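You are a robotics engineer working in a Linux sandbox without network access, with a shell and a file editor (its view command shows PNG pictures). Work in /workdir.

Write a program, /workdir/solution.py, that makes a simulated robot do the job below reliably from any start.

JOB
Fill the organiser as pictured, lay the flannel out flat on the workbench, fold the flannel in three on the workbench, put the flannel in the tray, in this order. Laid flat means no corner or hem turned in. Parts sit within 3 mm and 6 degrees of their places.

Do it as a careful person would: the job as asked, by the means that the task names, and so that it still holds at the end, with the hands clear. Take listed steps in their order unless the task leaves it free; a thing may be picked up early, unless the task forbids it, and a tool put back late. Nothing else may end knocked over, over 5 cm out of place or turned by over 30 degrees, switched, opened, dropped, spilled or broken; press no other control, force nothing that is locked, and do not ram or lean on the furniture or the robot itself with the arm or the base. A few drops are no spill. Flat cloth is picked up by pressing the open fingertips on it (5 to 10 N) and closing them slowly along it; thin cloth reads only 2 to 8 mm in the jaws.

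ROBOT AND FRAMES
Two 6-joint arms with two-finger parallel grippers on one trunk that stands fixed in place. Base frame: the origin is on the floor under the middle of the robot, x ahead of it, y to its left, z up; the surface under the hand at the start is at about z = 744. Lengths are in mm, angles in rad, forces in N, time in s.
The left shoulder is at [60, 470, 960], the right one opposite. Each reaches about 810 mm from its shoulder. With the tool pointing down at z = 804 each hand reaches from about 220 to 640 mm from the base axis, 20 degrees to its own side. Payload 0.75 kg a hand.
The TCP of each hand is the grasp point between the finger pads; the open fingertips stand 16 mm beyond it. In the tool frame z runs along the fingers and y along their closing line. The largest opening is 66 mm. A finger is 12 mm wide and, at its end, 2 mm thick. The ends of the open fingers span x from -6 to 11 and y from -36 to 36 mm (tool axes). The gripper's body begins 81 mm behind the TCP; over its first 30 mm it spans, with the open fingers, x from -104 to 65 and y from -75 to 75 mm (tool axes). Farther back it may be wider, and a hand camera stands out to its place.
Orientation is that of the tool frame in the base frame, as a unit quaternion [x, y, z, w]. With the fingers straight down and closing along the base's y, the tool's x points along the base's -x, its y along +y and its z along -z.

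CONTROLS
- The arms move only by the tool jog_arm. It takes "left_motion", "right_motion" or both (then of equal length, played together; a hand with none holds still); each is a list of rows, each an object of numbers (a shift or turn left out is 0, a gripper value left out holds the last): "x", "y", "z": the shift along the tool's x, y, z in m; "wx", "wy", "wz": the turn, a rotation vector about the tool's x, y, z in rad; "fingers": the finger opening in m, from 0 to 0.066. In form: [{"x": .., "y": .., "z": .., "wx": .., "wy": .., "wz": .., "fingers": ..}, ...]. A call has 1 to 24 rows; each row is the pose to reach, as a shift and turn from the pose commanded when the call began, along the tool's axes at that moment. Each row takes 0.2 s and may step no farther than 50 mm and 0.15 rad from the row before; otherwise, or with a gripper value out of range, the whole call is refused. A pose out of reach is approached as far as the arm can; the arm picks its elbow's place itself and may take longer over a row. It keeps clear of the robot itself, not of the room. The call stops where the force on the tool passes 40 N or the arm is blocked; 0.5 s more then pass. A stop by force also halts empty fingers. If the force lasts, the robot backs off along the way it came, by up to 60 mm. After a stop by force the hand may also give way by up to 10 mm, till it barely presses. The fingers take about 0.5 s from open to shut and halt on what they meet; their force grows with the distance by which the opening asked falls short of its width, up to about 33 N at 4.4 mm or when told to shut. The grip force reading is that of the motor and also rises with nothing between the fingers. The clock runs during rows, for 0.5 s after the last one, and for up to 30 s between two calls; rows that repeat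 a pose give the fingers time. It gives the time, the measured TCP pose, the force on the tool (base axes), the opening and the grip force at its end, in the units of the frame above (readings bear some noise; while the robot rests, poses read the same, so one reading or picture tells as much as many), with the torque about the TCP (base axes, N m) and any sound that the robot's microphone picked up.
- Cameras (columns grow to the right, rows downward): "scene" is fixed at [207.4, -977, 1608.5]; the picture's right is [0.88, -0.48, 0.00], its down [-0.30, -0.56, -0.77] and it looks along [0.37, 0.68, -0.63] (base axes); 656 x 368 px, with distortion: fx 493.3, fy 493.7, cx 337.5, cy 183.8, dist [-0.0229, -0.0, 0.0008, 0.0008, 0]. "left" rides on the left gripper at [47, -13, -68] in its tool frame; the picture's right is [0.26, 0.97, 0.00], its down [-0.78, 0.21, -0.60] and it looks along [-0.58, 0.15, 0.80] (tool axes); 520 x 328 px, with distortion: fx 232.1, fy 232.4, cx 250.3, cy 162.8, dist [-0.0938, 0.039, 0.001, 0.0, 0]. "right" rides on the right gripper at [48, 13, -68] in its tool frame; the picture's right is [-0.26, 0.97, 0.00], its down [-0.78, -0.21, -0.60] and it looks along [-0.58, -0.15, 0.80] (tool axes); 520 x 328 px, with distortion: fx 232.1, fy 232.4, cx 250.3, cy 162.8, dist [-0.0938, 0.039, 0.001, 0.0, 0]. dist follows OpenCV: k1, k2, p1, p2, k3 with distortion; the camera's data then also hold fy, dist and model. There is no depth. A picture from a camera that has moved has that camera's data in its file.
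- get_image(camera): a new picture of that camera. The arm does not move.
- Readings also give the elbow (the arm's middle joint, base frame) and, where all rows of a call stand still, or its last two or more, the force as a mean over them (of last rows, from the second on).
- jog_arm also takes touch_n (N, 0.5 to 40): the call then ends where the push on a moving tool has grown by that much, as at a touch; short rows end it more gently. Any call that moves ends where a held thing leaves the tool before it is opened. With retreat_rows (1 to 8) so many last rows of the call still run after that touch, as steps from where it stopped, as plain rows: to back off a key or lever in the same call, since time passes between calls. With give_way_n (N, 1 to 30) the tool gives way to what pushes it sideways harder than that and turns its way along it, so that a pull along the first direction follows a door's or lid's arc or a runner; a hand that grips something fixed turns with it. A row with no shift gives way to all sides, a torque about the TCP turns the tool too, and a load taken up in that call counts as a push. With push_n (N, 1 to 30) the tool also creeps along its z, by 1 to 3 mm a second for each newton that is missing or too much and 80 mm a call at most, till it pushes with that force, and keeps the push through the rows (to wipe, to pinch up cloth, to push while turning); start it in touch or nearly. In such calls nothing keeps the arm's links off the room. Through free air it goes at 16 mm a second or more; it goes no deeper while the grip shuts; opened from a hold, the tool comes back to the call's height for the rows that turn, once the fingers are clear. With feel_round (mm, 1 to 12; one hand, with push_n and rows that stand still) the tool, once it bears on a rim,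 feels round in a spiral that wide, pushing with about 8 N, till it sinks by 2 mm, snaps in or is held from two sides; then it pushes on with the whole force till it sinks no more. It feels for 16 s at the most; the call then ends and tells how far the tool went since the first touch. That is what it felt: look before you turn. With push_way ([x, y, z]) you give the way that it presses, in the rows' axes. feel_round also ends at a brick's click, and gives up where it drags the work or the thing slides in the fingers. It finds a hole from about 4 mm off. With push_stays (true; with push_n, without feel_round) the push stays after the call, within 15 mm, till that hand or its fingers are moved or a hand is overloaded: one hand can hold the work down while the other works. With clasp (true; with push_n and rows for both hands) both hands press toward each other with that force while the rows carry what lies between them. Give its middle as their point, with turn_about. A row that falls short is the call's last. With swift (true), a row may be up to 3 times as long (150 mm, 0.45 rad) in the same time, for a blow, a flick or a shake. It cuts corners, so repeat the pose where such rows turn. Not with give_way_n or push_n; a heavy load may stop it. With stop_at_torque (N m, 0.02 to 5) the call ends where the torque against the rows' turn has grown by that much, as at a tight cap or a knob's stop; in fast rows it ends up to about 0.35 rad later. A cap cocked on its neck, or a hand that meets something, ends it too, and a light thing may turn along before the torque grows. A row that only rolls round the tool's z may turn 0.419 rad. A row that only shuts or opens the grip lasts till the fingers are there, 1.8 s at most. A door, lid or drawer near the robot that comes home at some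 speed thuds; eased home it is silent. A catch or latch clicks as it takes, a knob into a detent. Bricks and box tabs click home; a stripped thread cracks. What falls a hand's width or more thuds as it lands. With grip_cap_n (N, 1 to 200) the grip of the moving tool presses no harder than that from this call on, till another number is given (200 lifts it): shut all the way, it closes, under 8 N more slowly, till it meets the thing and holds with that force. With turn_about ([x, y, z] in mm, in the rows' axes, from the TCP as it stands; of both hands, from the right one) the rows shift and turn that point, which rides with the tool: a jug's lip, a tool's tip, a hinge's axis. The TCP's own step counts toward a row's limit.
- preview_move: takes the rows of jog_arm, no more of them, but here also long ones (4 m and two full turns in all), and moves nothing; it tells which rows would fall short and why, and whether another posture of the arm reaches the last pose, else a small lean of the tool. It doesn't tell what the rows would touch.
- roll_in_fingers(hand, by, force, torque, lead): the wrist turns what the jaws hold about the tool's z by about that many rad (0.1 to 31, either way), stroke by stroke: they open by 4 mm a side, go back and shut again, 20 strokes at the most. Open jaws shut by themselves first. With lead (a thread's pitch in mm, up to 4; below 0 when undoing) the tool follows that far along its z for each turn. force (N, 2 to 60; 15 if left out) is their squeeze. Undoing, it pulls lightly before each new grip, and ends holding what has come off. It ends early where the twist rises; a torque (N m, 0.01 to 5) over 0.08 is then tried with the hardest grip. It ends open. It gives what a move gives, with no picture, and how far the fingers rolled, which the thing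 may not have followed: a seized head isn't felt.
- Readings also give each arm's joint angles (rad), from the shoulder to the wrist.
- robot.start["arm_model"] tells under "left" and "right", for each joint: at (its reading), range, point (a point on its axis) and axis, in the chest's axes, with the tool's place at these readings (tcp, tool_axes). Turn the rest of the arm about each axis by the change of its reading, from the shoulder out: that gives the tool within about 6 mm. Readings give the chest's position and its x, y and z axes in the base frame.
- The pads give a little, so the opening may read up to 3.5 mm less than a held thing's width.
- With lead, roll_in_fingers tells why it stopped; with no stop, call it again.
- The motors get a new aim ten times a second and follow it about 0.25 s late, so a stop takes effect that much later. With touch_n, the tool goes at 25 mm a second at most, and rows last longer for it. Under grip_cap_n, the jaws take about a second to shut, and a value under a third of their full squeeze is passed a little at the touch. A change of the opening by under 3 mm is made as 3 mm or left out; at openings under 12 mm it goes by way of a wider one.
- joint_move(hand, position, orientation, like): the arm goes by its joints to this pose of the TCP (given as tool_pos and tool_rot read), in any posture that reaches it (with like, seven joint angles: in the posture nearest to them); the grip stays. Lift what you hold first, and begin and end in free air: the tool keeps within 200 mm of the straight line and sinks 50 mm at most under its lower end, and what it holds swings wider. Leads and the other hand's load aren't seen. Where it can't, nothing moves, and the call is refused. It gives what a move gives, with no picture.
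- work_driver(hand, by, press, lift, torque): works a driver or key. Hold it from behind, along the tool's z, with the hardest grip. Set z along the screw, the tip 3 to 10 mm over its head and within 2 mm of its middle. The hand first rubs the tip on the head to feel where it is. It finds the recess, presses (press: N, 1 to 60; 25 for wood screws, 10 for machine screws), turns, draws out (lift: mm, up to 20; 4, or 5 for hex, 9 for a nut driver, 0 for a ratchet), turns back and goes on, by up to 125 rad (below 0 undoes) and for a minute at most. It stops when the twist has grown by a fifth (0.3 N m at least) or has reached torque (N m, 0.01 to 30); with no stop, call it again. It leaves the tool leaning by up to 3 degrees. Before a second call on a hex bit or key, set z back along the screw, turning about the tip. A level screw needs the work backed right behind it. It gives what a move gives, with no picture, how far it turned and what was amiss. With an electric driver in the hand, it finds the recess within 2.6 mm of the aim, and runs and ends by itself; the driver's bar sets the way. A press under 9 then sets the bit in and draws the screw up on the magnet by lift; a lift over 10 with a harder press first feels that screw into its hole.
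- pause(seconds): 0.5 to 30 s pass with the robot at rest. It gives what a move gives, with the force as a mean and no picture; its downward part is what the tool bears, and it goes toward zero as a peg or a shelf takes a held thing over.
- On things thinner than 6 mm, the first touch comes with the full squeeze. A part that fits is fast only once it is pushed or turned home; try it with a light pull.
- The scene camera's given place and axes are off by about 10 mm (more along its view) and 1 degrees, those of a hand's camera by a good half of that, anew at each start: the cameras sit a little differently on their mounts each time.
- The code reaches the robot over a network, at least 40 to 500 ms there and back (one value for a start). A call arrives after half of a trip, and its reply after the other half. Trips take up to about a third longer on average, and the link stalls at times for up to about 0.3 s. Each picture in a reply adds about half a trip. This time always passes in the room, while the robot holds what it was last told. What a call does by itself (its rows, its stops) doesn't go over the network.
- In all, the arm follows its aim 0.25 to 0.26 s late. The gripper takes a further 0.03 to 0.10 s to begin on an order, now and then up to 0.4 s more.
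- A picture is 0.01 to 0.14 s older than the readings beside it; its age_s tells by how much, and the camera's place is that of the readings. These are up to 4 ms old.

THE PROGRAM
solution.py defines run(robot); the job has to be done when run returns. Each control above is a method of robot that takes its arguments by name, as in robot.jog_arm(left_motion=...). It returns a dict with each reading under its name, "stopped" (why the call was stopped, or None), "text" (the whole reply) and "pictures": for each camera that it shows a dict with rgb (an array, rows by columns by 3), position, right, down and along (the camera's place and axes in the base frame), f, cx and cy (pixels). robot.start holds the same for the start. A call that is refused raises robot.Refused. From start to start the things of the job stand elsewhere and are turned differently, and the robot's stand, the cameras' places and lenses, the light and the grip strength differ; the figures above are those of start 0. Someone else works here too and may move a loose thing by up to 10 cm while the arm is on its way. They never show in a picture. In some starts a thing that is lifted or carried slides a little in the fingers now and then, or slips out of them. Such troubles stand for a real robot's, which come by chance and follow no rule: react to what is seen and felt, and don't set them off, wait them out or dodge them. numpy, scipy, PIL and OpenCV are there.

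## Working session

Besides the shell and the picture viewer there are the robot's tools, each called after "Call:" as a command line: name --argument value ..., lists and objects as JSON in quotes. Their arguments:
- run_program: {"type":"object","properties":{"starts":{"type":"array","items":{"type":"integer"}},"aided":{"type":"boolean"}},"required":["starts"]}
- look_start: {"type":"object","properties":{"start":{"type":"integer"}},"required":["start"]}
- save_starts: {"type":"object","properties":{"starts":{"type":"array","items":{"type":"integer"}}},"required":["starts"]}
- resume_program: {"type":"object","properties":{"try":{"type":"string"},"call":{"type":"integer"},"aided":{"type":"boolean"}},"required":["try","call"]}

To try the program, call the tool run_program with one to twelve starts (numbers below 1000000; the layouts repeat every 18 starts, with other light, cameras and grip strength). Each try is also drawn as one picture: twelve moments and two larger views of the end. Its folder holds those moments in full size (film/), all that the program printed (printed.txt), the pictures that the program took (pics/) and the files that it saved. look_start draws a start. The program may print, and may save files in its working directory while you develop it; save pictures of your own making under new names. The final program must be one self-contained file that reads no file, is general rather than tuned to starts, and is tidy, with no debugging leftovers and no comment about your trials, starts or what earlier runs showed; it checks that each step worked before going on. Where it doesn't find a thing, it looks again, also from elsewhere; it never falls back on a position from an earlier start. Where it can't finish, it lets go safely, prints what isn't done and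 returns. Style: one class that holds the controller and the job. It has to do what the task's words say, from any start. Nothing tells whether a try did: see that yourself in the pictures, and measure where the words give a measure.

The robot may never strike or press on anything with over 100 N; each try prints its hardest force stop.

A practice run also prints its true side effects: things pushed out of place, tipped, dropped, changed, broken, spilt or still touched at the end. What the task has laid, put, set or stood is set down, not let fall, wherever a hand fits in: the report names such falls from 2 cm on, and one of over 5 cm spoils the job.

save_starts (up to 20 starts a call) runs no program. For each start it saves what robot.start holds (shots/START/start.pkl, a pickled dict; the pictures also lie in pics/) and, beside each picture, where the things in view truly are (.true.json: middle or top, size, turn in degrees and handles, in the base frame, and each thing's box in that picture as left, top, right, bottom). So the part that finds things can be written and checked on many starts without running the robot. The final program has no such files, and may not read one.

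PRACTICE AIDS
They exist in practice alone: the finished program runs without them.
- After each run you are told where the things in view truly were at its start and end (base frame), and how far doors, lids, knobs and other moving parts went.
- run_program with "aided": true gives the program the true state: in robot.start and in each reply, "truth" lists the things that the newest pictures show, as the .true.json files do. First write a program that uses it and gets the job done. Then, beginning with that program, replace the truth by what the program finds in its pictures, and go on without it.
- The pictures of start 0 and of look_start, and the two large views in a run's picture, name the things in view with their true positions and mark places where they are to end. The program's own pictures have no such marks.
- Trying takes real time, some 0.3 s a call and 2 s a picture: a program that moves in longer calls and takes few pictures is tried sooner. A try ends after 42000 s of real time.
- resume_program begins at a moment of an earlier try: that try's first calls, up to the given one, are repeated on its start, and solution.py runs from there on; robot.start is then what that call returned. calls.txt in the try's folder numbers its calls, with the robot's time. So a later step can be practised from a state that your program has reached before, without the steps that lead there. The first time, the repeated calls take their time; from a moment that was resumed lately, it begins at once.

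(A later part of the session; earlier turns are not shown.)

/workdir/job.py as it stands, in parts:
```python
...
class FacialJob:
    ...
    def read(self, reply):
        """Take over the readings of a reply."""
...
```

Call:
run_program --starts '[126,128,131,132,134,135,139,140,141,143]' --aided true

```text
start 126: the program ran to its end; ended at 753 s after 388 calls; force stops 0; side effects: none; picture: runs/053_start126/film.png
truly, at the start (base frame, mm): cleanser bottle middle [406.0, 219.0, 786.0], turned -88.0 degrees; rose toner flask middle [407.0, 470.0, 751.0], turned -13.0 degrees; serum dropper bottle middle [331.0, 353.0, 781.0], turned -50.0 degrees; clay mask pot middle [323.0, 291.0, 765.0], turned -88.0 degrees; mask mixing cup middle [337.0, 188.0, 763.0], turned 34.0 degrees; eye balm pot middle [275.0, 372.0, 763.0], turned -168.0 degrees; flannel middle [488.0, 2.0, 751.0], its own corners [[511.0, -90.0, 737.0], [502.0, -19.0, 737.0], [526.0, 185.0, 745.0], [633.0, -32.0, 738.0]], 41% lying open; workbench top [641.0, -41.0, 734.0], turned -88.0 degrees; cloth tray top [488.0, -311.0, 738.0], turned -115.0 degrees; tray middle [488.0, -311.0, 744.0], turned -115.0 degrees; facial kit board middle [437.0, 296.0, 738.0], turned -88.0 degrees; facial organiser middle [532.0, 300.0, 755.0], turned -88.0 degrees
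truly, at the end (base frame, mm): cleanser bottle middle [561.0, 367.0, 796.0], turned -86.0 degrees; rose toner flask middle [562.0, 301.0, 794.0], turned 94.0 degrees; serum dropper bottle middle [566.0, 235.0, 791.0], turned -88.0 degrees; clay mask pot middle [501.0, 364.0, 775.0], turned -86.0 degrees; mask mixing cup middle [503.0, 298.0, 773.0], turned -142.0 degrees; eye balm pot middle [506.0, 232.0, 773.0], turned -89.0 degrees; flannel middle [491.0, -320.0, 748.0], its own corners [[619.0, -323.0, 747.0], [399.0, -237.0, 747.0], [356.0, -337.0, 761.0], [576.0, -423.0, 757.0]], 37% lying open; cloth tray top [488.0, -311.0, 738.0], turned -115.0 degrees; facial organiser middle [533.0, 300.0, 755.0], turned -88.0 degrees; facial kit board middle [438.0, 296.0, 738.0], turned -88.0 degrees; facial leaflet middle [765.0, 286.0, 867.0], turned -83.0 degrees; tray middle [488.0, -311.0, 744.0], turned -115.0 degrees

start 128: the program ran to its end; ended at 728 s after 427 calls; force stops 0; side effects: none; picture: runs/053_start128/film.png
truly, at the start (base frame, mm): cleanser bottle middle [374.0, 284.0, 800.0], turned -83.0 degrees; rose toner flask middle [338.0, 528.0, 765.0], turned 39.0 degrees; serum dropper bottle middle [285.0, 444.0, 795.0], turned -179.0 degrees; clay mask pot middle [256.0, 341.0, 779.0], turned -175.0 degrees; mask mixing cup middle [294.0, 271.0, 777.0], turned -83.0 degrees; eye balm pot middle [229.0, 430.0, 777.0], turned 50.0 degrees; flannel middle [473.0, 73.0, 765.0], its own corners [[503.0, -17.0, 751.0], [489.0, 53.0, 751.0], [496.0, 259.0, 759.0], [621.0, 51.0, 752.0]], 41% lying open; workbench top [630.0, 43.0, 748.0], turned -83.0 degrees; cloth tray top [486.0, -319.0, 752.0], turned -64.0 degrees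; facial kit board middle [399.0, 362.0, 752.0], turned -83.0 degrees; facial organiser middle [493.0, 374.0, 769.0], turned -83.0 degrees; tray middle [486.0, -319.0, 758.0], turned -64.0 degrees
truly, at the end (base frame, mm): cleanser bottle middle [516.0, 443.0, 810.0], turned -82.0 degrees; rose toner flask middle [524.0, 377.0, 808.0], turned -82.0 degrees; serum dropper bottle middle [532.0, 311.0, 805.0], turned -84.0 degrees; clay mask pot middle [457.0, 436.0, 789.0], turned -82.0 degrees; mask mixing cup middle [465.0, 370.0, 787.0], turned 113.0 degrees; eye balm pot middle [473.0, 304.0, 787.0], turned -82.0 degrees; flannel middle [481.0, -323.0, 761.0], its own corners [[383.0, -410.0, 761.0], [608.0, -318.0, 765.0], [576.0, -226.0, 777.0], [358.0, -302.0, 768.0]], 36% lying open; workbench top [630.0, 43.0, 748.0], turned -83.0 degrees; cloth tray top [486.0, -319.0, 752.0], turned -64.0 degrees; facial organiser middle [494.0, 374.0, 769.0], turned -83.0 degrees; facial kit board middle [399.0, 362.0, 752.0], turned -83.0 degrees; facial leaflet middle [768.0, 316.0, 881.0], turned -82.0 degrees; tray middle [486.0, -319.0, 758.0], turned -64.0 degrees

start 131: the program ran to its end; ended at 1006 s after 489 calls; force stops 0; side effects: none; picture: runs/053_start131/film.png
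truly, at the start (base frame, mm): cleanser bottle middle [415.0, 384.0, 798.0], turned -91.0 degrees; rose toner flask middle [419.0, 534.0, 796.0], turned -91.0 degrees; serum dropper bottle middle [417.0, 459.0, 793.0], turned -91.0 degrees; clay mask pot middle [350.0, 478.0, 777.0], turned -38.0 degrees; mask mixing cup middle [299.0, 354.0, 776.0], turned -63.0 degrees; eye balm pot middle [305.0, 581.0, 775.0], turned -21.0 degrees; flannel middle [484.0, 162.0, 764.0], its own corners [[501.0, 68.0, 750.0], [497.0, 140.0, 749.0], [533.0, 343.0, 757.0], [627.0, 119.0, 751.0]], 41% lying open; workbench top [634.0, 109.0, 746.0], turned -91.0 degrees; cloth tray top [427.0, -93.0, 750.0], turned -84.0 degrees; tray middle [427.0, -93.0, 756.0], turned -84.0 degrees; facial kit board middle [452.0, 458.0, 750.0], turned -91.0 degrees; facial organiser middle [547.0, 456.0, 767.0], turned -91.0 degrees
truly, at the end (base frame, mm): cleanser bottle middle [579.0, 521.0, 808.0], turned -90.0 degrees; rose toner flask middle [578.0, 455.0, 806.0], turned -91.0 degrees; serum dropper bottle middle [577.0, 390.0, 803.0], turned -91.0 degrees; clay mask pot middle [519.0, 523.0, 787.0], turned -91.0 degrees; mask mixing cup middle [518.0, 457.0, 786.0], turned 90.0 degrees; eye balm pot middle [516.0, 390.0, 785.0], turned -92.0 degrees; flannel middle [417.0, -83.0, 760.0], its own corners [[510.0, -18.0, 772.0], [282.0, -62.0, 758.0], [313.0, -177.0, 762.0], [546.0, -133.0, 756.0]], 37% lying open; workbench top [634.0, 109.0, 746.0], turned -91.0 degrees; cloth tray top [429.0, -93.0, 750.0], turned -84.0 degrees; facial organiser middle [547.0, 456.0, 767.0], turned -91.0 degrees; facial kit board middle [452.0, 458.0, 750.0], turned -91.0 degrees; facial leaflet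 middle [763.0, 416.0, 879.0], turned -86.0 degrees

start 132: the program ran to its end; ended at 843 s after 413 calls; force stops 0; side effects: none; picture: runs/053_start132/film.png
truly, at the start (base frame, mm): cleanser bottle middle [375.0, 282.0, 790.0], turned -83.0 degrees; rose toner flask middle [355.0, 454.0, 788.0], turned -119.0 degrees; serum dropper bottle middle [334.0, 392.0, 785.0], turned 1.0 degrees; clay mask pot middle [266.0, 373.0, 769.0], turned -51.0 degrees; mask mixing cup middle [307.0, 215.0, 764.0], turned -172.0 degrees; eye balm pot middle [288.0, 444.0, 767.0], turned 99.0 degrees; flannel middle [474.0, 71.0, 755.0], its own corners [[504.0, -19.0, 741.0], [490.0, 51.0, 741.0], [497.0, 257.0, 749.0], [622.0, 49.0, 742.0]], 41% lying open; workbench top [631.0, 40.0, 738.0], turned -83.0 degrees; cloth tray top [472.0, -188.0, 742.0], turned -106.0 degrees; tray middle [472.0, -188.0, 748.0], turned -106.0 degrees; facial kit board middle [401.0, 360.0, 742.0], turned -83.0 degrees; facial organiser middle [495.0, 372.0, 759.0], turned -83.0 degrees
truly, at the end (base frame, mm): cleanser bottle middle [517.0, 441.0, 800.0], turned -83.0 degrees; rose toner flask middle [526.0, 375.0, 798.0], turned -83.0 degrees; serum dropper bottle middle [534.0, 309.0, 795.0], turned -86.0 degrees; clay mask pot middle [457.0, 433.0, 779.0], turned -83.0 degrees; mask mixing cup middle [466.0, 367.0, 777.0], turned -23.0 degrees; eye balm pot middle [474.0, 302.0, 777.0], turned -86.0 degrees; flannel middle [480.0, -184.0, 751.0], its own corners [[613.0, -178.0, 753.0], [385.0, -96.0, 751.0], [344.0, -211.0, 757.0], [550.0, -287.0, 777.0]], 36% lying open; workbench top [631.0, 40.0, 738.0], turned -83.0 degrees; cloth tray top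 [472.0, -189.0, 742.0], turned -106.0 degrees; facial organiser middle [495.0, 372.0, 759.0], turned -83.0 degrees; facial kit board middle [401.0, 360.0, 742.0], turned -83.0 degrees; facial leaflet middle [769.0, 365.0, 871.0], turned -64.0 degrees; tray middle [472.0, -189.0, 748.0], turned -106.0 degrees

start 134: the program ran to its end; ended at 792 s after 406 calls; force stops 0; side effects: none; picture: runs/053_start134/film.png
truly, at the start (base frame, mm): cleanser bottle middle [470.0, 286.0, 798.0], turned -91.0 degrees; rose toner flask middle [450.0, 542.0, 763.0], turned -70.0 degrees; serum dropper bottle middle [471.0, 361.0, 793.0], turned -91.0 degrees; clay mask pot middle [388.0, 404.0, 777.0], turned -174.0 degrees; mask mixing cup middle [392.0, 248.0, 775.0], turned -46.0 degrees; eye balm pot middle [362.0, 468.0, 775.0], turned -178.0 degrees; flannel middle [541.0, 64.0, 763.0], its own corners [[558.0, -30.0, 749.0], [553.0, 42.0, 749.0], [588.0, 245.0, 757.0], [684.0, 22.0, 750.0]], 41% lying open; workbench top [691.0, 12.0, 746.0], turned -91.0 degrees; cloth tray top [489.0, -199.0, 750.0], turned -96.0 degrees; facial kit board middle [506.0, 360.0, 750.0], turned -91.0 degrees; tray middle [489.0, -199.0, 756.0], turned -96.0 degrees; facial organiser middle [601.0, 359.0, 767.0], turned -91.0 degrees
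truly, at the end (base frame, mm): cleanser bottle middle [632.0, 424.0, 808.0], turned -90.0 degrees; rose toner flask middle [632.0, 359.0, 806.0], turned -90.0 degrees; serum dropper bottle middle [631.0, 293.0, 803.0], turned -88.0 degrees; clay mask pot middle [572.0, 426.0, 787.0], turned -90.0 degrees; mask mixing cup middle [572.0, 359.0, 785.0], turned 123.0 degrees; eye balm pot middle [571.0, 293.0, 785.0], turned -92.0 degrees; flannel middle [487.0, -214.0, 760.0], its own corners [[597.0, -154.0, 761.0], [372.0, -172.0, 760.0], [377.0, -286.0, 773.0], [613.0, -253.0, 781.0]], 34% lying open; workbench top [691.0, 12.0, 746.0], turned -91.0 degrees; cloth tray top [489.0, -199.0, 750.0], turned -96.0 degrees; facial organiser middle [601.0, 359.0, 767.0], turned -91.0 degrees; facial kit board middle [506.0, 360.0, 750.0], turned -91.0 degrees; facial leaflet middle [830.0, 239.0, 879.0], turned -95.0 degrees; tray middle [489.0, -199.0, 756.0], turned -96.0 degrees

start 135: the program ran to its end; ended at 863 s after 391 calls; force stops 0; side effects: none; picture: runs/053_start135/film.png
truly, at the start (base frame, mm): cleanser bottle middle [362.0, 304.0, 784.0], turned -89.0 degrees; rose toner flask middle [364.0, 474.0, 782.0], turned -153.0 degrees; serum dropper bottle middle [361.0, 379.0, 779.0], turned -89.0 degrees; clay mask pot middle [281.0, 378.0, 763.0], turned -89.0 degrees; mask mixing cup middle [288.0, 249.0, 760.0], turned 72.0 degrees; eye balm pot middle [286.0, 475.0, 761.0], turned 5.0 degrees; flannel middle [438.0, 84.0, 750.0], its own corners [[459.0, -9.0, 735.0], [452.0, 62.0, 735.0], [481.0, 266.0, 743.0], [583.0, 46.0, 737.0]], 41% lying open; workbench top [590.0, 37.0, 732.0], turned -89.0 degrees;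 cloth tray top [457.0, -292.0, 736.0], turned -82.0 degrees; facial organiser middle [491.0, 380.0, 753.0], turned -89.0 degrees; facial kit board middle [396.0, 379.0, 736.0], turned -89.0 degrees; facial leaflet middle [763.0, 270.0, 865.0], turned -104.0 degrees; tray middle [457.0, -292.0, 742.0], turned -82.0 degrees
truly, at the end (base frame, mm): cleanser bottle middle [521.0, 447.0, 794.0], turned -89.0 degrees; rose toner flask middle [521.0, 381.0, 792.0], turned 93.0 degrees; serum dropper bottle middle [521.0, 315.0, 789.0], turned -93.0 degrees; clay mask pot middle [461.0, 446.0, 773.0], turned -87.0 degrees; mask mixing cup middle [462.0, 379.0, 772.0], turned -49.0 degrees; eye balm pot middle [463.0, 314.0, 771.0], turned -90.0 degrees; flannel middle [452.0, -281.0, 747.0], its own corners [[351.0, -363.0, 753.0], [577.0, -301.0, 746.0], [552.0, -188.0, 756.0], [321.0, -258.0, 763.0]], 34% lying open; workbench top [590.0, 37.0, 732.0], turned -89.0 degrees; cloth tray top [457.0, -292.0, 736.0], turned -82.0 degrees; facial organiser middle [491.0, 380.0, 753.0], turned -89.0 degrees; facial kit board middle [396.0, 379.0, 736.0], turned -89.0 degrees; facial leaflet middle [763.0, 270.0, 865.0], turned -104.0 degrees; tray middle [457.0, -292.0, 742.0], turned -82.0 degrees

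start 139: the program ran to its end; ended at 654 s after 359 calls; force stops 0; side effects: none; picture: runs/053_start139/film.png
truly, at the start (base frame, mm): cleanser bottle middle [396.0, 309.0, 797.0], turned -84.0 degrees; rose toner flask middle [372.0, 486.0, 795.0], turned 64.0 degrees; serum dropper bottle middle [374.0, 406.0, 792.0], turned 36.0 degrees; clay mask pot middle [309.0, 376.0, 776.0], turned -84.0 degrees; mask mixing cup middle [319.0, 245.0, 772.0], turned -16.0 degrees; eye balm pot middle [289.0, 445.0, 774.0], turned -34.0 degrees; flannel middle [493.0, 98.0, 762.0], its own corners [[521.0, 7.0, 748.0], [508.0, 77.0, 748.0], [518.0, 283.0, 756.0], [640.0, 73.0, 749.0]], 41% lying open; workbench top [649.0, 65.0, 745.0], turned -84.0 degrees; cloth tray top [473.0, -276.0, 749.0], turned -89.0 degrees; facial kit board middle [423.0, 388.0, 749.0], turned -84.0 degrees; tray middle [473.0, -276.0, 755.0], turned -89.0 degrees; facial organiser middle [518.0, 398.0, 766.0], turned -84.0 degrees
truly, at the end (base frame, mm): cleanser bottle middle [541.0, 466.0, 807.0], turned -83.0 degrees; rose toner flask middle [548.0, 401.0, 805.0], turned 97.0 degrees; serum dropper bottle middle [555.0, 335.0, 802.0], turned -84.0 degrees; clay mask pot middle [481.0, 461.0, 786.0], turned -82.0 degrees; mask mixing cup middle [489.0, 395.0, 784.0], turned -157.0 degrees; eye balm pot middle [495.0, 329.0, 784.0], turned -85.0 degrees; flannel middle [476.0, -276.0, 759.0], its own corners [[597.0, -244.0, 757.0], [361.0, -232.0, 766.0], [351.0, -318.0, 771.0], [571.0, -349.0, 755.0]], 36% lying open; workbench top [649.0, 65.0, 745.0], turned -84.0 degrees; cloth tray top [473.0, -276.0, 749.0], turned -89.0 degrees; facial organiser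 middle [518.0, 398.0, 766.0], turned -84.0 degrees; facial kit board middle [423.0, 388.0, 749.0], turned -84.0 degrees; facial leaflet middle [762.0, 374.0, 878.0], turned -77.0 degrees; tray middle [473.0, -276.0, 755.0], turned -89.0 degrees

start 140: the program ran to its end; ended at 753 s after 407 calls; force stops 0; side effects: none; picture: runs/053_start140/film.png
truly, at the start (base frame, mm): cleanser bottle middle [426.0, 226.0, 786.0], turned -91.0 degrees; rose toner flask middle [428.0, 376.0, 784.0], turned -91.0 degrees; serum dropper bottle middle [427.0, 301.0, 781.0], turned -91.0 degrees; clay mask pot middle [347.0, 302.0, 765.0], turned -91.0 degrees; mask mixing cup middle [355.0, 173.0, 762.0], turned 73.0 degrees; eye balm pot middle [358.0, 409.0, 763.0], turned 141.0 degrees; flannel middle [495.0, 4.0, 752.0], its own corners [[512.0, -90.0, 737.0], [508.0, -18.0, 737.0], [543.0, 185.0, 745.0], [638.0, -39.0, 738.0]], 41% lying open; workbench top [646.0, -48.0, 734.0], turned -91.0 degrees; cloth tray top [438.0, -398.0, 738.0], turned -104.0 degrees; facial kit board middle [462.0, 300.0, 738.0], turned -91.0 degrees; tray middle [438.0, -398.0, 744.0], turned -104.0 degrees; facial organiser middle [557.0, 298.0, 755.0], turned -91.0 degrees
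truly, at the end (base frame, mm): cleanser bottle middle [589.0, 364.0, 796.0], turned -91.0 degrees; rose toner flask middle [588.0, 298.0, 794.0], turned -91.0 degrees; serum dropper bottle middle [587.0, 231.0, 791.0], turned -93.0 degrees; clay mask pot middle [529.0, 364.0, 775.0], turned -89.0 degrees; mask mixing cup middle [527.0, 298.0, 774.0], turned -51.0 degrees; eye balm pot middle [527.0, 232.0, 773.0], turned -90.0 degrees; flannel middle [438.0, -383.0, 748.0], its own corners [[310.0, -397.0, 752.0], [539.0, -452.0, 749.0], [562.0, -330.0, 756.0], [323.0, -307.0, 763.0]], 37% lying open; workbench top [646.0, -48.0, 734.0], turned -91.0 degrees; cloth tray top [438.0, -398.0, 738.0], turned -104.0 degrees; facial organiser middle [557.0, 298.0, 755.0], turned -91.0 degrees; facial kit board middle [462.0, 300.0, 738.0], turned -91.0 degrees; tray middle [438.0, -398.0, 744.0], turned -104.0 degrees; facial leaflet middle [840.0, 206.0, 867.0], turned -75.0 degrees

start 141: the program ran to its end; ended at 823 s after 415 calls; force stops 0; side effects: none; picture: runs/053_start141/film.png
truly, at the start (base frame, mm): cleanser bottle middle [396.0, 237.0, 797.0], turned -88.0 degrees; rose toner flask middle [338.0, 420.0, 795.0], turned 147.0 degrees; serum dropper bottle middle [384.0, 355.0, 792.0], turned -163.0 degrees; clay mask pot middle [314.0, 310.0, 776.0], turned -88.0 degrees; mask mixing cup middle [317.0, 232.0, 774.0], turned -88.0 degrees; eye balm pot middle [256.0, 471.0, 761.0], turned -172.0 degrees; flannel middle [477.0, 19.0, 762.0], its own corners [[499.0, -73.0, 748.0], [491.0, -2.0, 747.0], [516.0, 202.0, 756.0], [622.0, -16.0, 749.0]], 41% lying open; workbench top [630.0, -25.0, 745.0], turned -88.0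 degrees; cloth tray top [481.0, -264.0, 749.0], turned -105.0 degrees; facial kit board middle [429.0, 313.0, 749.0], turned -88.0 degrees; facial organiser middle [524.0, 317.0, 766.0], turned -88.0 degrees; tray middle [481.0, -264.0, 755.0], turned -105.0 degrees; facial leaflet middle [778.0, 225.0, 877.0], turned -77.0 degrees
truly, at the end (base frame, mm): cleanser bottle middle [552.0, 383.0, 807.0], turned -88.0 degrees; rose toner flask middle [554.0, 318.0, 805.0], turned 93.0 degrees; serum dropper bottle middle [557.0, 252.0, 802.0], turned -89.0 degrees; clay mask pot middle [491.0, 382.0, 786.0], turned -86.0 degrees; mask mixing cup middle [494.0, 315.0, 784.0], turned 121.0 degrees; eye balm pot middle [496.0, 249.0, 784.0], turned -86.0 degrees; flannel middle [485.0, -261.0, 760.0], its own corners [[607.0, -266.0, 757.0], [392.0, -177.0, 762.0], [355.0, -278.0, 770.0], [551.0, -360.0, 763.0]], 34% lying open; workbench top [630.0, -25.0, 745.0], turned -88.0 degrees; cloth tray top [481.0, -264.0, 749.0], turned -105.0 degrees; facial organiser middle [524.0, 317.0, 766.0], turned -88.0 degrees; facial kit board middle [429.0, 313.0, 749.0], turned -88.0 degrees; facial leaflet middle [778.0, 225.0, 877.0], turned -77.0 degrees; tray middle [481.0, -264.0, 755.0], turned -105.0 degrees

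start 143: the program ran to its end; ended at 694 s after 372 calls; force stops 0; side effects: none; picture: runs/053_start143/film.png
truly, at the start (base frame, mm): cleanser bottle middle [426.0, 358.0, 794.0], turned -96.0 degrees; rose toner flask middle [471.0, 525.0, 792.0], turned 52.0 degrees; serum dropper bottle middle [433.0, 432.0, 789.0], turned -96.0 degrees; clay mask pot middle [348.0, 489.0, 773.0], turned 16.0 degrees; mask mixing cup middle [339.0, 341.0, 771.0], turned 140.0 degrees; eye balm pot middle [328.0, 561.0, 771.0], turned -137.0 degrees; flannel middle [478.0, 131.0, 759.0], its own corners [[487.0, 36.0, 745.0], [489.0, 108.0, 745.0], [540.0, 307.0, 753.0], [617.0, 77.0, 746.0]], 41% lying open; workbench top [623.0, 67.0, 742.0], turned -96.0 degrees; cloth tray top [430.0, -260.0, 746.0], turned -93.0 degrees; tray middle [430.0, -260.0, 752.0], turned -93.0 degrees; facial kit board middle [468.0, 429.0, 746.0], turned -96.0 degrees; facial organiser middle [563.0, 420.0, 763.0], turned -96.0 degrees
truly, at the end (base frame, mm): cleanser bottle middle [600.0, 483.0, 804.0], turned -95.0 degrees; rose toner flask middle [593.0, 417.0, 802.0], turned 85.0 degrees; serum dropper bottle middle [587.0, 351.0, 799.0], turned -93.0 degrees; clay mask pot middle [539.0, 488.0, 783.0], turned -95.0 degrees; mask mixing cup middle [533.0, 422.0, 781.0], turned -81.0 degrees; eye balm pot middle [527.0, 357.0, 781.0], turned -97.0 degrees; flannel middle [437.0, -257.0, 755.0], its own corners [[311.0, -301.0, 755.0], [554.0, -311.0, 755.0], [564.0, -211.0, 770.0], [323.0, -195.0, 770.0]], 36% lying open; cloth tray top [430.0, -260.0, 746.0], turned -93.0 degrees; facial organiser middle [563.0, 419.0, 763.0], turned -96.0 degrees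; facial kit board middle [468.0, 429.0, 746.0], turned -96.0 degrees; facial leaflet middle [837.0, 287.0, 875.0], turned -87.0 degrees; tray middle [430.0, -260.0, 752.0], turned -93.0 degrees
```

```bash
cd /workdir && python3 o3.py 053
```

```text
== start126 L0: cle. ton(t89) REPOS@79 ton. ser. cla. cup L0.42. eye. min44 [256: 225x244 .41 h59]
  lane 477,13,-2 sll [272: 235x245 .45 h52] P4.8/6.0~~ [300: 396x247 1.0 h16] flat(-1 -5 -3 1 6) P4.4/3.6 [325: 280x248 .72 h19] fold1(-112 -114 -1 3 5) P4.4/4.0 [350: 138x259 .36 h44] fold2(-131 -134 13 7 7) P8.8 [385: 151x267 .37 h36] tray(-0 11 6 10 12)-8.4,-21. | The job is done. | 0/-2 1/178 1/0 1/-2 1/0 1/1 x124,-112,-109,127
== start128 L2: cle. ton(t89) REPOS@85 ton. ser. cla. cup. eye REPOS@240 L0.43 eye. min52 [297: 225x246 .41 h56]
  lane 471,-17,4 sll [313: 235x246 .44 h49] P3.4/5.8~~ [341: 402x247 1.0 h12] flat(0 -2 -3 -2 8) P3.4/4.7 [366: 284x255 .71 h18] fold1(-111 -112 -2 2 6) P3.9/3.9 [393: 140x259 .37 h32] fold2(-133 -131 10 6 6) P8.0 [424: 156x268 .36 h34] tray(7 0 10 10 9)-14.7,-16.3 | The job is done. | 0/-1 1/-1 1/1 1/-1 1/0 1/-1 x-132,110,122,-108
== start131 L5: cle. ton. ser. cla. cup. eye. min36 [297: 225x245 .41 h59]
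  lane 462,178,-2 sll [313: 235x243 .46 h54] P3.7/5.4 short72 [340: 367x247 .94 h13] sll [356: 397x248 1.0 h13] flat(2 3 2 -1 9) D-11.,-1./0.97 P4.1/3.1 [381: 273x252 .69 h30] fold1(-120 -126 2 4 7) sll [397: 269x256 .68 h30] P3.4/4.1 [425: 137x260 .35 h44] fold2(-137 -146 8 3 14) P10.9 [457: 147x280 .36 h50] tray(-11 6 9 15 11)8.,-19.7 P11.6 [486: 151x274 .37 h36] tray(4 4 7 18 12)-8.4,-22.8 | The job is done. | 1/-1 1/0 1/0 1/0 1/0 1/1 x88,-143,-124,112
== start132 L6: cle left S0.33 cle. ton. ser. cla. cup(t18). eye. min51 [253: 227x247 .41 h57]
  lane 526,65,-10 sll [271: 234x244 .44 h53] P4.2/4.8 short12 [299: 402x249 1.0 h10] flat(1 4 0 3 10) P4.5/5.0 [324: 276x252 .69 h22] fold1(-116 -125 1 1 9) P3.1/3.9 [355: 142x265 .37 h34] fold2(-127 -131 13 12 13) sll [373: 142x271 .38 h34] tray(4 4 18 23 18)50.9,296.6 P8.4 [410: 150x261 .36 h40] tray(4 -0 3 5 17)-12.8,-24.4 | The job is done. | 0/0 1/0 2/3 1/0 2/0 1/3 x133,-109,-117,102
== start134 L8: cle. ton(t90) REPOS@79 ton. ser. cla. cup L0.38. eye. min54 [257: 227x245 .41 h56]
  lane 511,76,-2 sll [273: 238x246 .45 h51] P4.5/4.0 short32 [299: 404x250 1.0 h17] sll [318: 404x248 1.0 h17] flat(1 5 1 1 7) P4.0/4.2 [343: 277x256 .71 h24] fold1(-119 -117 3 5 6) P3.5/3.2 [368: 147x259 .39 h31] fold2(-124 -124 7 4 6) P8.5 [403: 145x263 .34 h38] tray(-2 4 6 1 9)-11.5,-3.2 | The job is done. | 0/-1 1/-1 1/-3 1/-1 1/0 1/1 x103,-119,-102,129
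== start135 L9: cle. ton. ser. lab-6(3)/-3 TURN cla. cup(t24). eye. min51 [264: 227x245 .41 h60]
  lane 412,-11,2 sll [280: 236x243 .45 h55] P4.3/4.2~~ [308: 405x246 1.0 h14] flat(1 3 0 -2 6) P4.0/4.2 [331: 267x256 .68 h29] fold1(-127 -126 -0 8 5) P3.5/4.3 [354: 131x262 .34 h33] fold2(-139 -139 11 5 4) P8.4 [388: 145x263 .34 h42] tray(2 -6 3 5 8)-18.6,-13.3 | The job is done. | 1/0 0/178 1/4 1/-2 1/0 1/1 x-115,118,109,-130
== start139 L13: cle. ton. ser. cla. cup(t20). eye. min37 [227: 228x246 .41 h57]
  lane 494,2,0 sll [243: 239x245 .46 h53] P3.3/5.1~~ [271: 400x248 .99 h13] flat(-2 2 2 0 10) P4.5/2.4 [296: 282x252 .71 h21] fold1(-110 -114 1 3 9) P3.3/6.3 [321: 145x261 .37 h35] fold2(-124 -132 15 10 8) P8.7 [356: 154x268 .36 h39] tray(13 -5 6 8 18)-14.7,-19.2 | The job is done. | 1/-1 0/179 1/0 1/-2 1/0 0/1 x125,-111,-123,97
== start140 L14: cle left S0.28 cle. ton. ser. lab-5(3)/-3 TURN cla. cup(t24). eye. min44 [274: 225x243 .41 h59]
  lane 482,-2,0 sll [290: 236x245 .45 h53] P4.5/4.2~~ [319: 398x246 1.0 h15] flat(-2 -0 0 1 8) P4.2/3.5 [344: 282x250 .73 h25] fold1(-110 -110 1 3 8) P3.1/5.2 [369: 140x262 .37 h34] fold2(-130 -130 19 8 6) P7.3 [404: 144x260 .37 h37] tray(-4 4 3 5 8)-16.9,-8.3 | The job is done. | 1/0 1/0 1/2 1/-2 1/0 1/-1 x-124,111,104,-134
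== start141 L15: cle. ton. ser. cla L0.09 cla. cup. eye(t90) REPOS@224 eye. min55 [279: 226x245 .41 h56]
  lane 461,29,-4 sll [295: 237x245 .45 h49] P3.7/6.1~~ [323: 401x247 1.0 h11] flat(0 2 2 -1 8) P5.4/4.4 [348: 281x256 .72 h23] fold1(-113 -115 1 5 7) P3.7/5.4 [375: 141x260 .36 h27] fold2(-131 -131 11 8 7) P8.8 [412: 146x256 .34 h42] tray(2 -6 2 -3 20)-17.3,-21.8 | The job is done. | 1/0 0/179 1/1 1/-2 1/0 1/-2 x122,-108,-118,92
== start143 L17: cle. ton. ser. cla. lab-4(2)/-5 TURN cup. eye.. min54 [242: 227x247 .41 h57]
  lane 457,37,-6 sll [258: 241x245 .45 h51] P3.2/5.1~~ [286: 402x246 .99 h14] flat(-1 1 -0 -1 8) P4.4/2.9 [311: 273x259 .68 h20] fold1(-122 -123 -2 7 9) P3.6/4.4 [336: 142x263 .37 h31] fold2(-130 -132 12 13 7) P8.0 [369: 143x270 .36 h30] tray(-4 4 11 9 8)-8.2,-30.7 | The job is done. | 2/-1 1/179 1/-3 1/-1 0/0 1/1 x-117,126,131,-110
```

```bash
cd /workdir; grep -h " shares" runs/053*/out.txt; grep -A3 " shares" runs/053_start131/out.txt; python3 - <<'EOF'
import glob,re,numpy as np
D={}
for f in glob.glob('runs/04[39]*/out.txt')+glob.glob('runs/053*/out.txt'):
    for m in re.finditer(r'seat ([a-z ]+) (0\.\d+).*\n\[(\d+)\] label (\S+) (\S+) true (\S+)',open(f).read()):
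        t=(float(m[6])+90)%180-90; D.setdefault(m[1],[]).append((float(m[4]),t,float(m[2])))
for k,v in D.items():
    v=np.array(v); e=v[:,0]-v[:,1]; print(k,len(v),'true',v[:,1].mean().round(1),v[:,1].std().round(1),'err',e.mean().round(2),e.std().round(2),e.min().round(1),e.max().round(1),'share',v[:,2].min(),np.median(v[:,2]))
EOF
sed -n '/def read_label/,$p' src/50*; grep -n "LABELS =" -A6 src/50*
```

```text
[249] shares 65 67 44 72 71 59
[288] shares 57 68 52 70 73 58
[286] shares 67 68 36 68 60 63
[246] shares 58 69 51 70 65 63
[250] shares 59 68 56 71 54 63
[257] shares 61 63 51 67 72 68
[220] shares 67 64 37 71 59 68
[267] shares 60 66 44 73 62 60
[272] shares 66 68 55 70 75 70
[235] shares 54 64 61 65 73 67
[286] shares 67 68 36 68 60 63
[290] seat serum 0.77 [-0.2 -0.3  0.4] 1.0 2
[290] label -0.0 3.0 true 0.0
[292] MARK filled
cleanser 29 true -0.8 0.6 err 1.13 0.62 0.0 2.1 share 0.7 0.83
toner 29 true -1.0 0.7 err 1.29 0.77 0.0 3.3 share 0.6 0.7
serum 41 true -0.6 2.2 err -1.0 0.88 -3.0 0.0 share 0.69 0.79
clay pot 30 true -1.1 1.5 err 1.08 0.51 0.0 2.0 share 0.72 0.775
eye balm 31 true 0.3 1.8 err 0.09 1.31 -3.0 3.0 share 0.58 0.66
    def read_label(self, views, name, pose):
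        """Turn a part's pose about its axis till its label faces -x. Also gives the doubt, in degrees."""
        colour, rings = next(iter(self.SHAPES[name].items()))
        angles = np.arange(360.0)
        z = np.arange(self.sunk(name) + 3, self.LABELS[name][0][1] - 1.5, 0.5)[:, None]
        model = sum(lighter * ((low <= z) & (z < high) & (np.abs(angles - 180) <= half))
                    for low, high, half, lighter in self.LABELS[name])
        model = cv2.GaussianBlur(model, (0, 0), 2, sigmaY=1.6)
        points, normals = self.around(colour, angles, z, rings[1][1])
        misfit = np.zeros(360)

        def turned(seen, pattern):
            return np.fft.irfft((np.fft.rfft(seen) * np.fft.rfft(pattern).conj()).sum(0))

        for view in views:
            place = self.refine([view], name, pose, (1, 1, 0, 0, 0, 0), (3, 2))[0]
            pixels = self.project(view, self.apply(place, points))
            toward = self.apply(inv(place), view.camera[:3, 3]) - points
            weight = (np.clip((self.unit(toward * [1, 1, 0]) * normals).sum(-1) - 0.25, 0, 0.5)
                      * self.sample(self.uncovered(view, self.in_front(view, name, place)), pixels))
            seen, pattern, matt = np.log(self.sample(view.rgb, pixels).min(-1) + 20), model, 1
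            if colour == "white":
                matt = np.clip((self.unit(toward) * normals).sum(-1) * 2.5 - 0.45, 0, 0.7)
                shade = [cv2.blur(image, (1, 21)) for image in (seen * weight, weight + 1e-6, model)]
                seen, pattern = (seen - shade[0] / shade[1]).clip(-0.3, 0.2), model - shade[2]
            else:
                tint = np.hypot(self.sample(view.red, pixels), self.sample(view.blue, pixels))
                seen = np.clip(1.6 - tint / 18, 0, 1) * np.clip((seen - 4.3) * 2.5, 0, 1) * model.max()
            misfit += turned(weight * matt ** 2, pattern ** 2) - 2 * turned(weight * matt * seen, pattern)
        best, square = misfit.argmin(), colour == self.SQUARE
        rivals = angles[misfit < misfit[best] + 0.004 * (pattern ** 2).sum()]
        return (pose @ self.frame(rotation=self.turn("Z", round(best / 90) * 90 if square else best)),
                np.abs(self.wrap(rivals - best, 180 if square else 360)).max())
25:    LABELS = {"cleanser": [(24.5, 65, 72, 0.07), (53.3, 54.7, 72, -0.2), (57, 61, 43, -0.18), (47, 51.5, 23, -0.3),
26-                           (40.5, 45, 55, -0.3), (31, 37, 50, -0.07), (26, 30, 20, -0.15)],
27-              "toner": [(20.5, 59.5, 40, 0.3), (20.5, 59.5, 181, 0.3), (20.5, 59.5, 140, -0.3)],
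28-              "serum": [(15.5, 44.5, 73, 1.0)], "clay pot": [(10.5, 31, 70, 1.0)], "eye balm": [(10, 28.5, 70, 1.0)]}
29-
30-    def hue(self, view, colour):
31-        """From -1 to 1, how much each pixel has a colour; a mirror has none."""
```

```bash
cd /workdir && grep -nE '^.{121,}$' src/*.py | grep -v "self.say" | sed 's/^src\/\(..\)[a-z_]*.py/\1/'
```

```text
20:16:               for x, y, z in [(-20, 75, -81), (16, 75, -81), (65, 24, -68), (-106, 23, -92), (-15, 50, -45), (3, 30, 16)]]
20:73:        """Whether the elbow is well bent, or else the hand leans far. A stretched arm reads friction as a great force."""
20:88:        """The pose to go to, so that the soft joints press a point of the tool down with this force at the given pose."""
40:202:        """The pose of the straight border near a pose at which a colour begins, going along x; None if there is none."""
40:210:            scores = cv2.GaussianBlur(cv2.blur(begins, (int(length / step), 1), borderType=cv2.BORDER_CONSTANT), (9, 5), 0)
40:271:        self.places["board"] = np.r_[self.apply(self.landmark("organiser"), (-95, 0, 0))[:2], self.places["organiser"][2]]
50:6:        "cleanser": {"white": [(0, 17.8), (1.5, 19), (66, 19), (70, 15)], "lilac": [(70, 11.5), (87, 11.5), (88, 10.5)]},
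60:81:        return self.frame((0, 0, height), self.downward(spin, lean)) @ self.frame([0, 0, 4 * (abs(lean) > 25)] - self.TIP)
60:96:        return np.concatenate([self.around(colour, np.arange(0, 360, 15), *np.array(rings).T[..., None])[0].reshape(-1, 3)
60:188:        holds = [self.hold(name, spin, lean) for lean in sorted({*leans, *np.negative(leans)}, key=abs) for spin in spins]
60:198:                plans.append((min(here, there / 2, space / 3) + min(there, space, 40) / 100 - abs(spin) / 500, goal, hold))
60:247:            camera, _, count, share = self.fit_edges(view, view.grey, clear, inv(self.landmark("organiser")) @ view.camera,
60:295:        cocked = [self.refine(views, name, seat @ self.frame((0, 0, 14), self.turn("ZYZ", way, 12, -way)) @ self.frame((0, 0, -11)),
60:316:        shares = {name: self.refine(views, name, self.seat(name), (2, 2, 2, 0.01, 0.01, 0.02))[1] for name in self.HOLES}
70:18:        contour = max(cv2.findContours(mask, cv2.RETR_EXTERNAL, cv2.CHAIN_APPROX_NONE)[0], key=cv2.contourArea, default=None)
70:77:        """How far a close picture shows the flannel round a point to be from where it was mapped; None if it is gone."""
70:115:        """The short sides that lie free, the flattest first: their corners by hand, and whether far (1) or near (-1)."""
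70:141:        return self.on_bench(*(hem["left"] + hem["right"])[:2] / 2, self.wrap(self.bearing(hem["left"] - hem["right"]) - 90))
70:148:            margins.append(self.outside(*(np.abs(self.apply(inv(self.landmark(name)), flat))[:, :2] - self.LANDMARKS[name][:2]).T))
70:154:            edge = self.find_border([view for view in views if view.camera[0, 3] > 320], "bench", self.on_bench(230, 50), 600)
70:186:                                 - self.arms[hand].shoulder[:3, 3], axis=-1) for hand, side in self.SIDE.items()], axis=0)
80:40:        outward, leans = self.unit(np.cross(point - self.arms[hand].shoulder[:3, 3], [0, 0, 1])), np.arange(0, 1.2, 0.035)
80:77:            paths = {hand: [self.pressing(hand, self.arms[hand].drift @ poses(width)[hand], force) for width in openings]
80:87:            return {hand: pose @ self.frame((0, end * self.SIDE[hand] * (opening - 50) / 4, 0)) for hand, pose in poses.items()}
80:106:                self.travel({hand: [stop[hand] for stop in stops[:count][::-1] + [start]] for hand in poses}, speed, free=False)
80:245:        change = self.into_reach(self.lane @ self.frame((ahead, 0, 0)) @ inv(pose), hem, end, self.cloth.outline[depths < 120])
80:295:            back = min(1.5 * beyond - 50, frame[0, 3] - self.SHORTEST_REACH, 48 + self.apply(inv(self.front), frame[:3, 3])[0])
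80:305:        """Fold in the near (-1) third, or the far (1) one over it. Tells whether the outline is then as it should be."""
85:21:            options = (self.dangling(frame, flip, ahead, height, roll + more) for more in sorted(range(-48, 49, 4), key=abs))
85:22:            poses.append(next((pose for pose in options if self.reaches(hand, pose) and self.at_ease(hand, pose)), None))
85:37:            end = self.on_bench(*((far[corner] + near[corner]) / 2 + shift)[:2], self.bearing(side * self.cloth.pose[:, 1]))
85:59:        """Push up an end of the folded flannel against the fingertip that pins it, hang it up and lay it along the tray."""
90:7:        """Seat the parts in the leaflet's order, then see again to any that gave trouble or no longer shows in its hole."""
```

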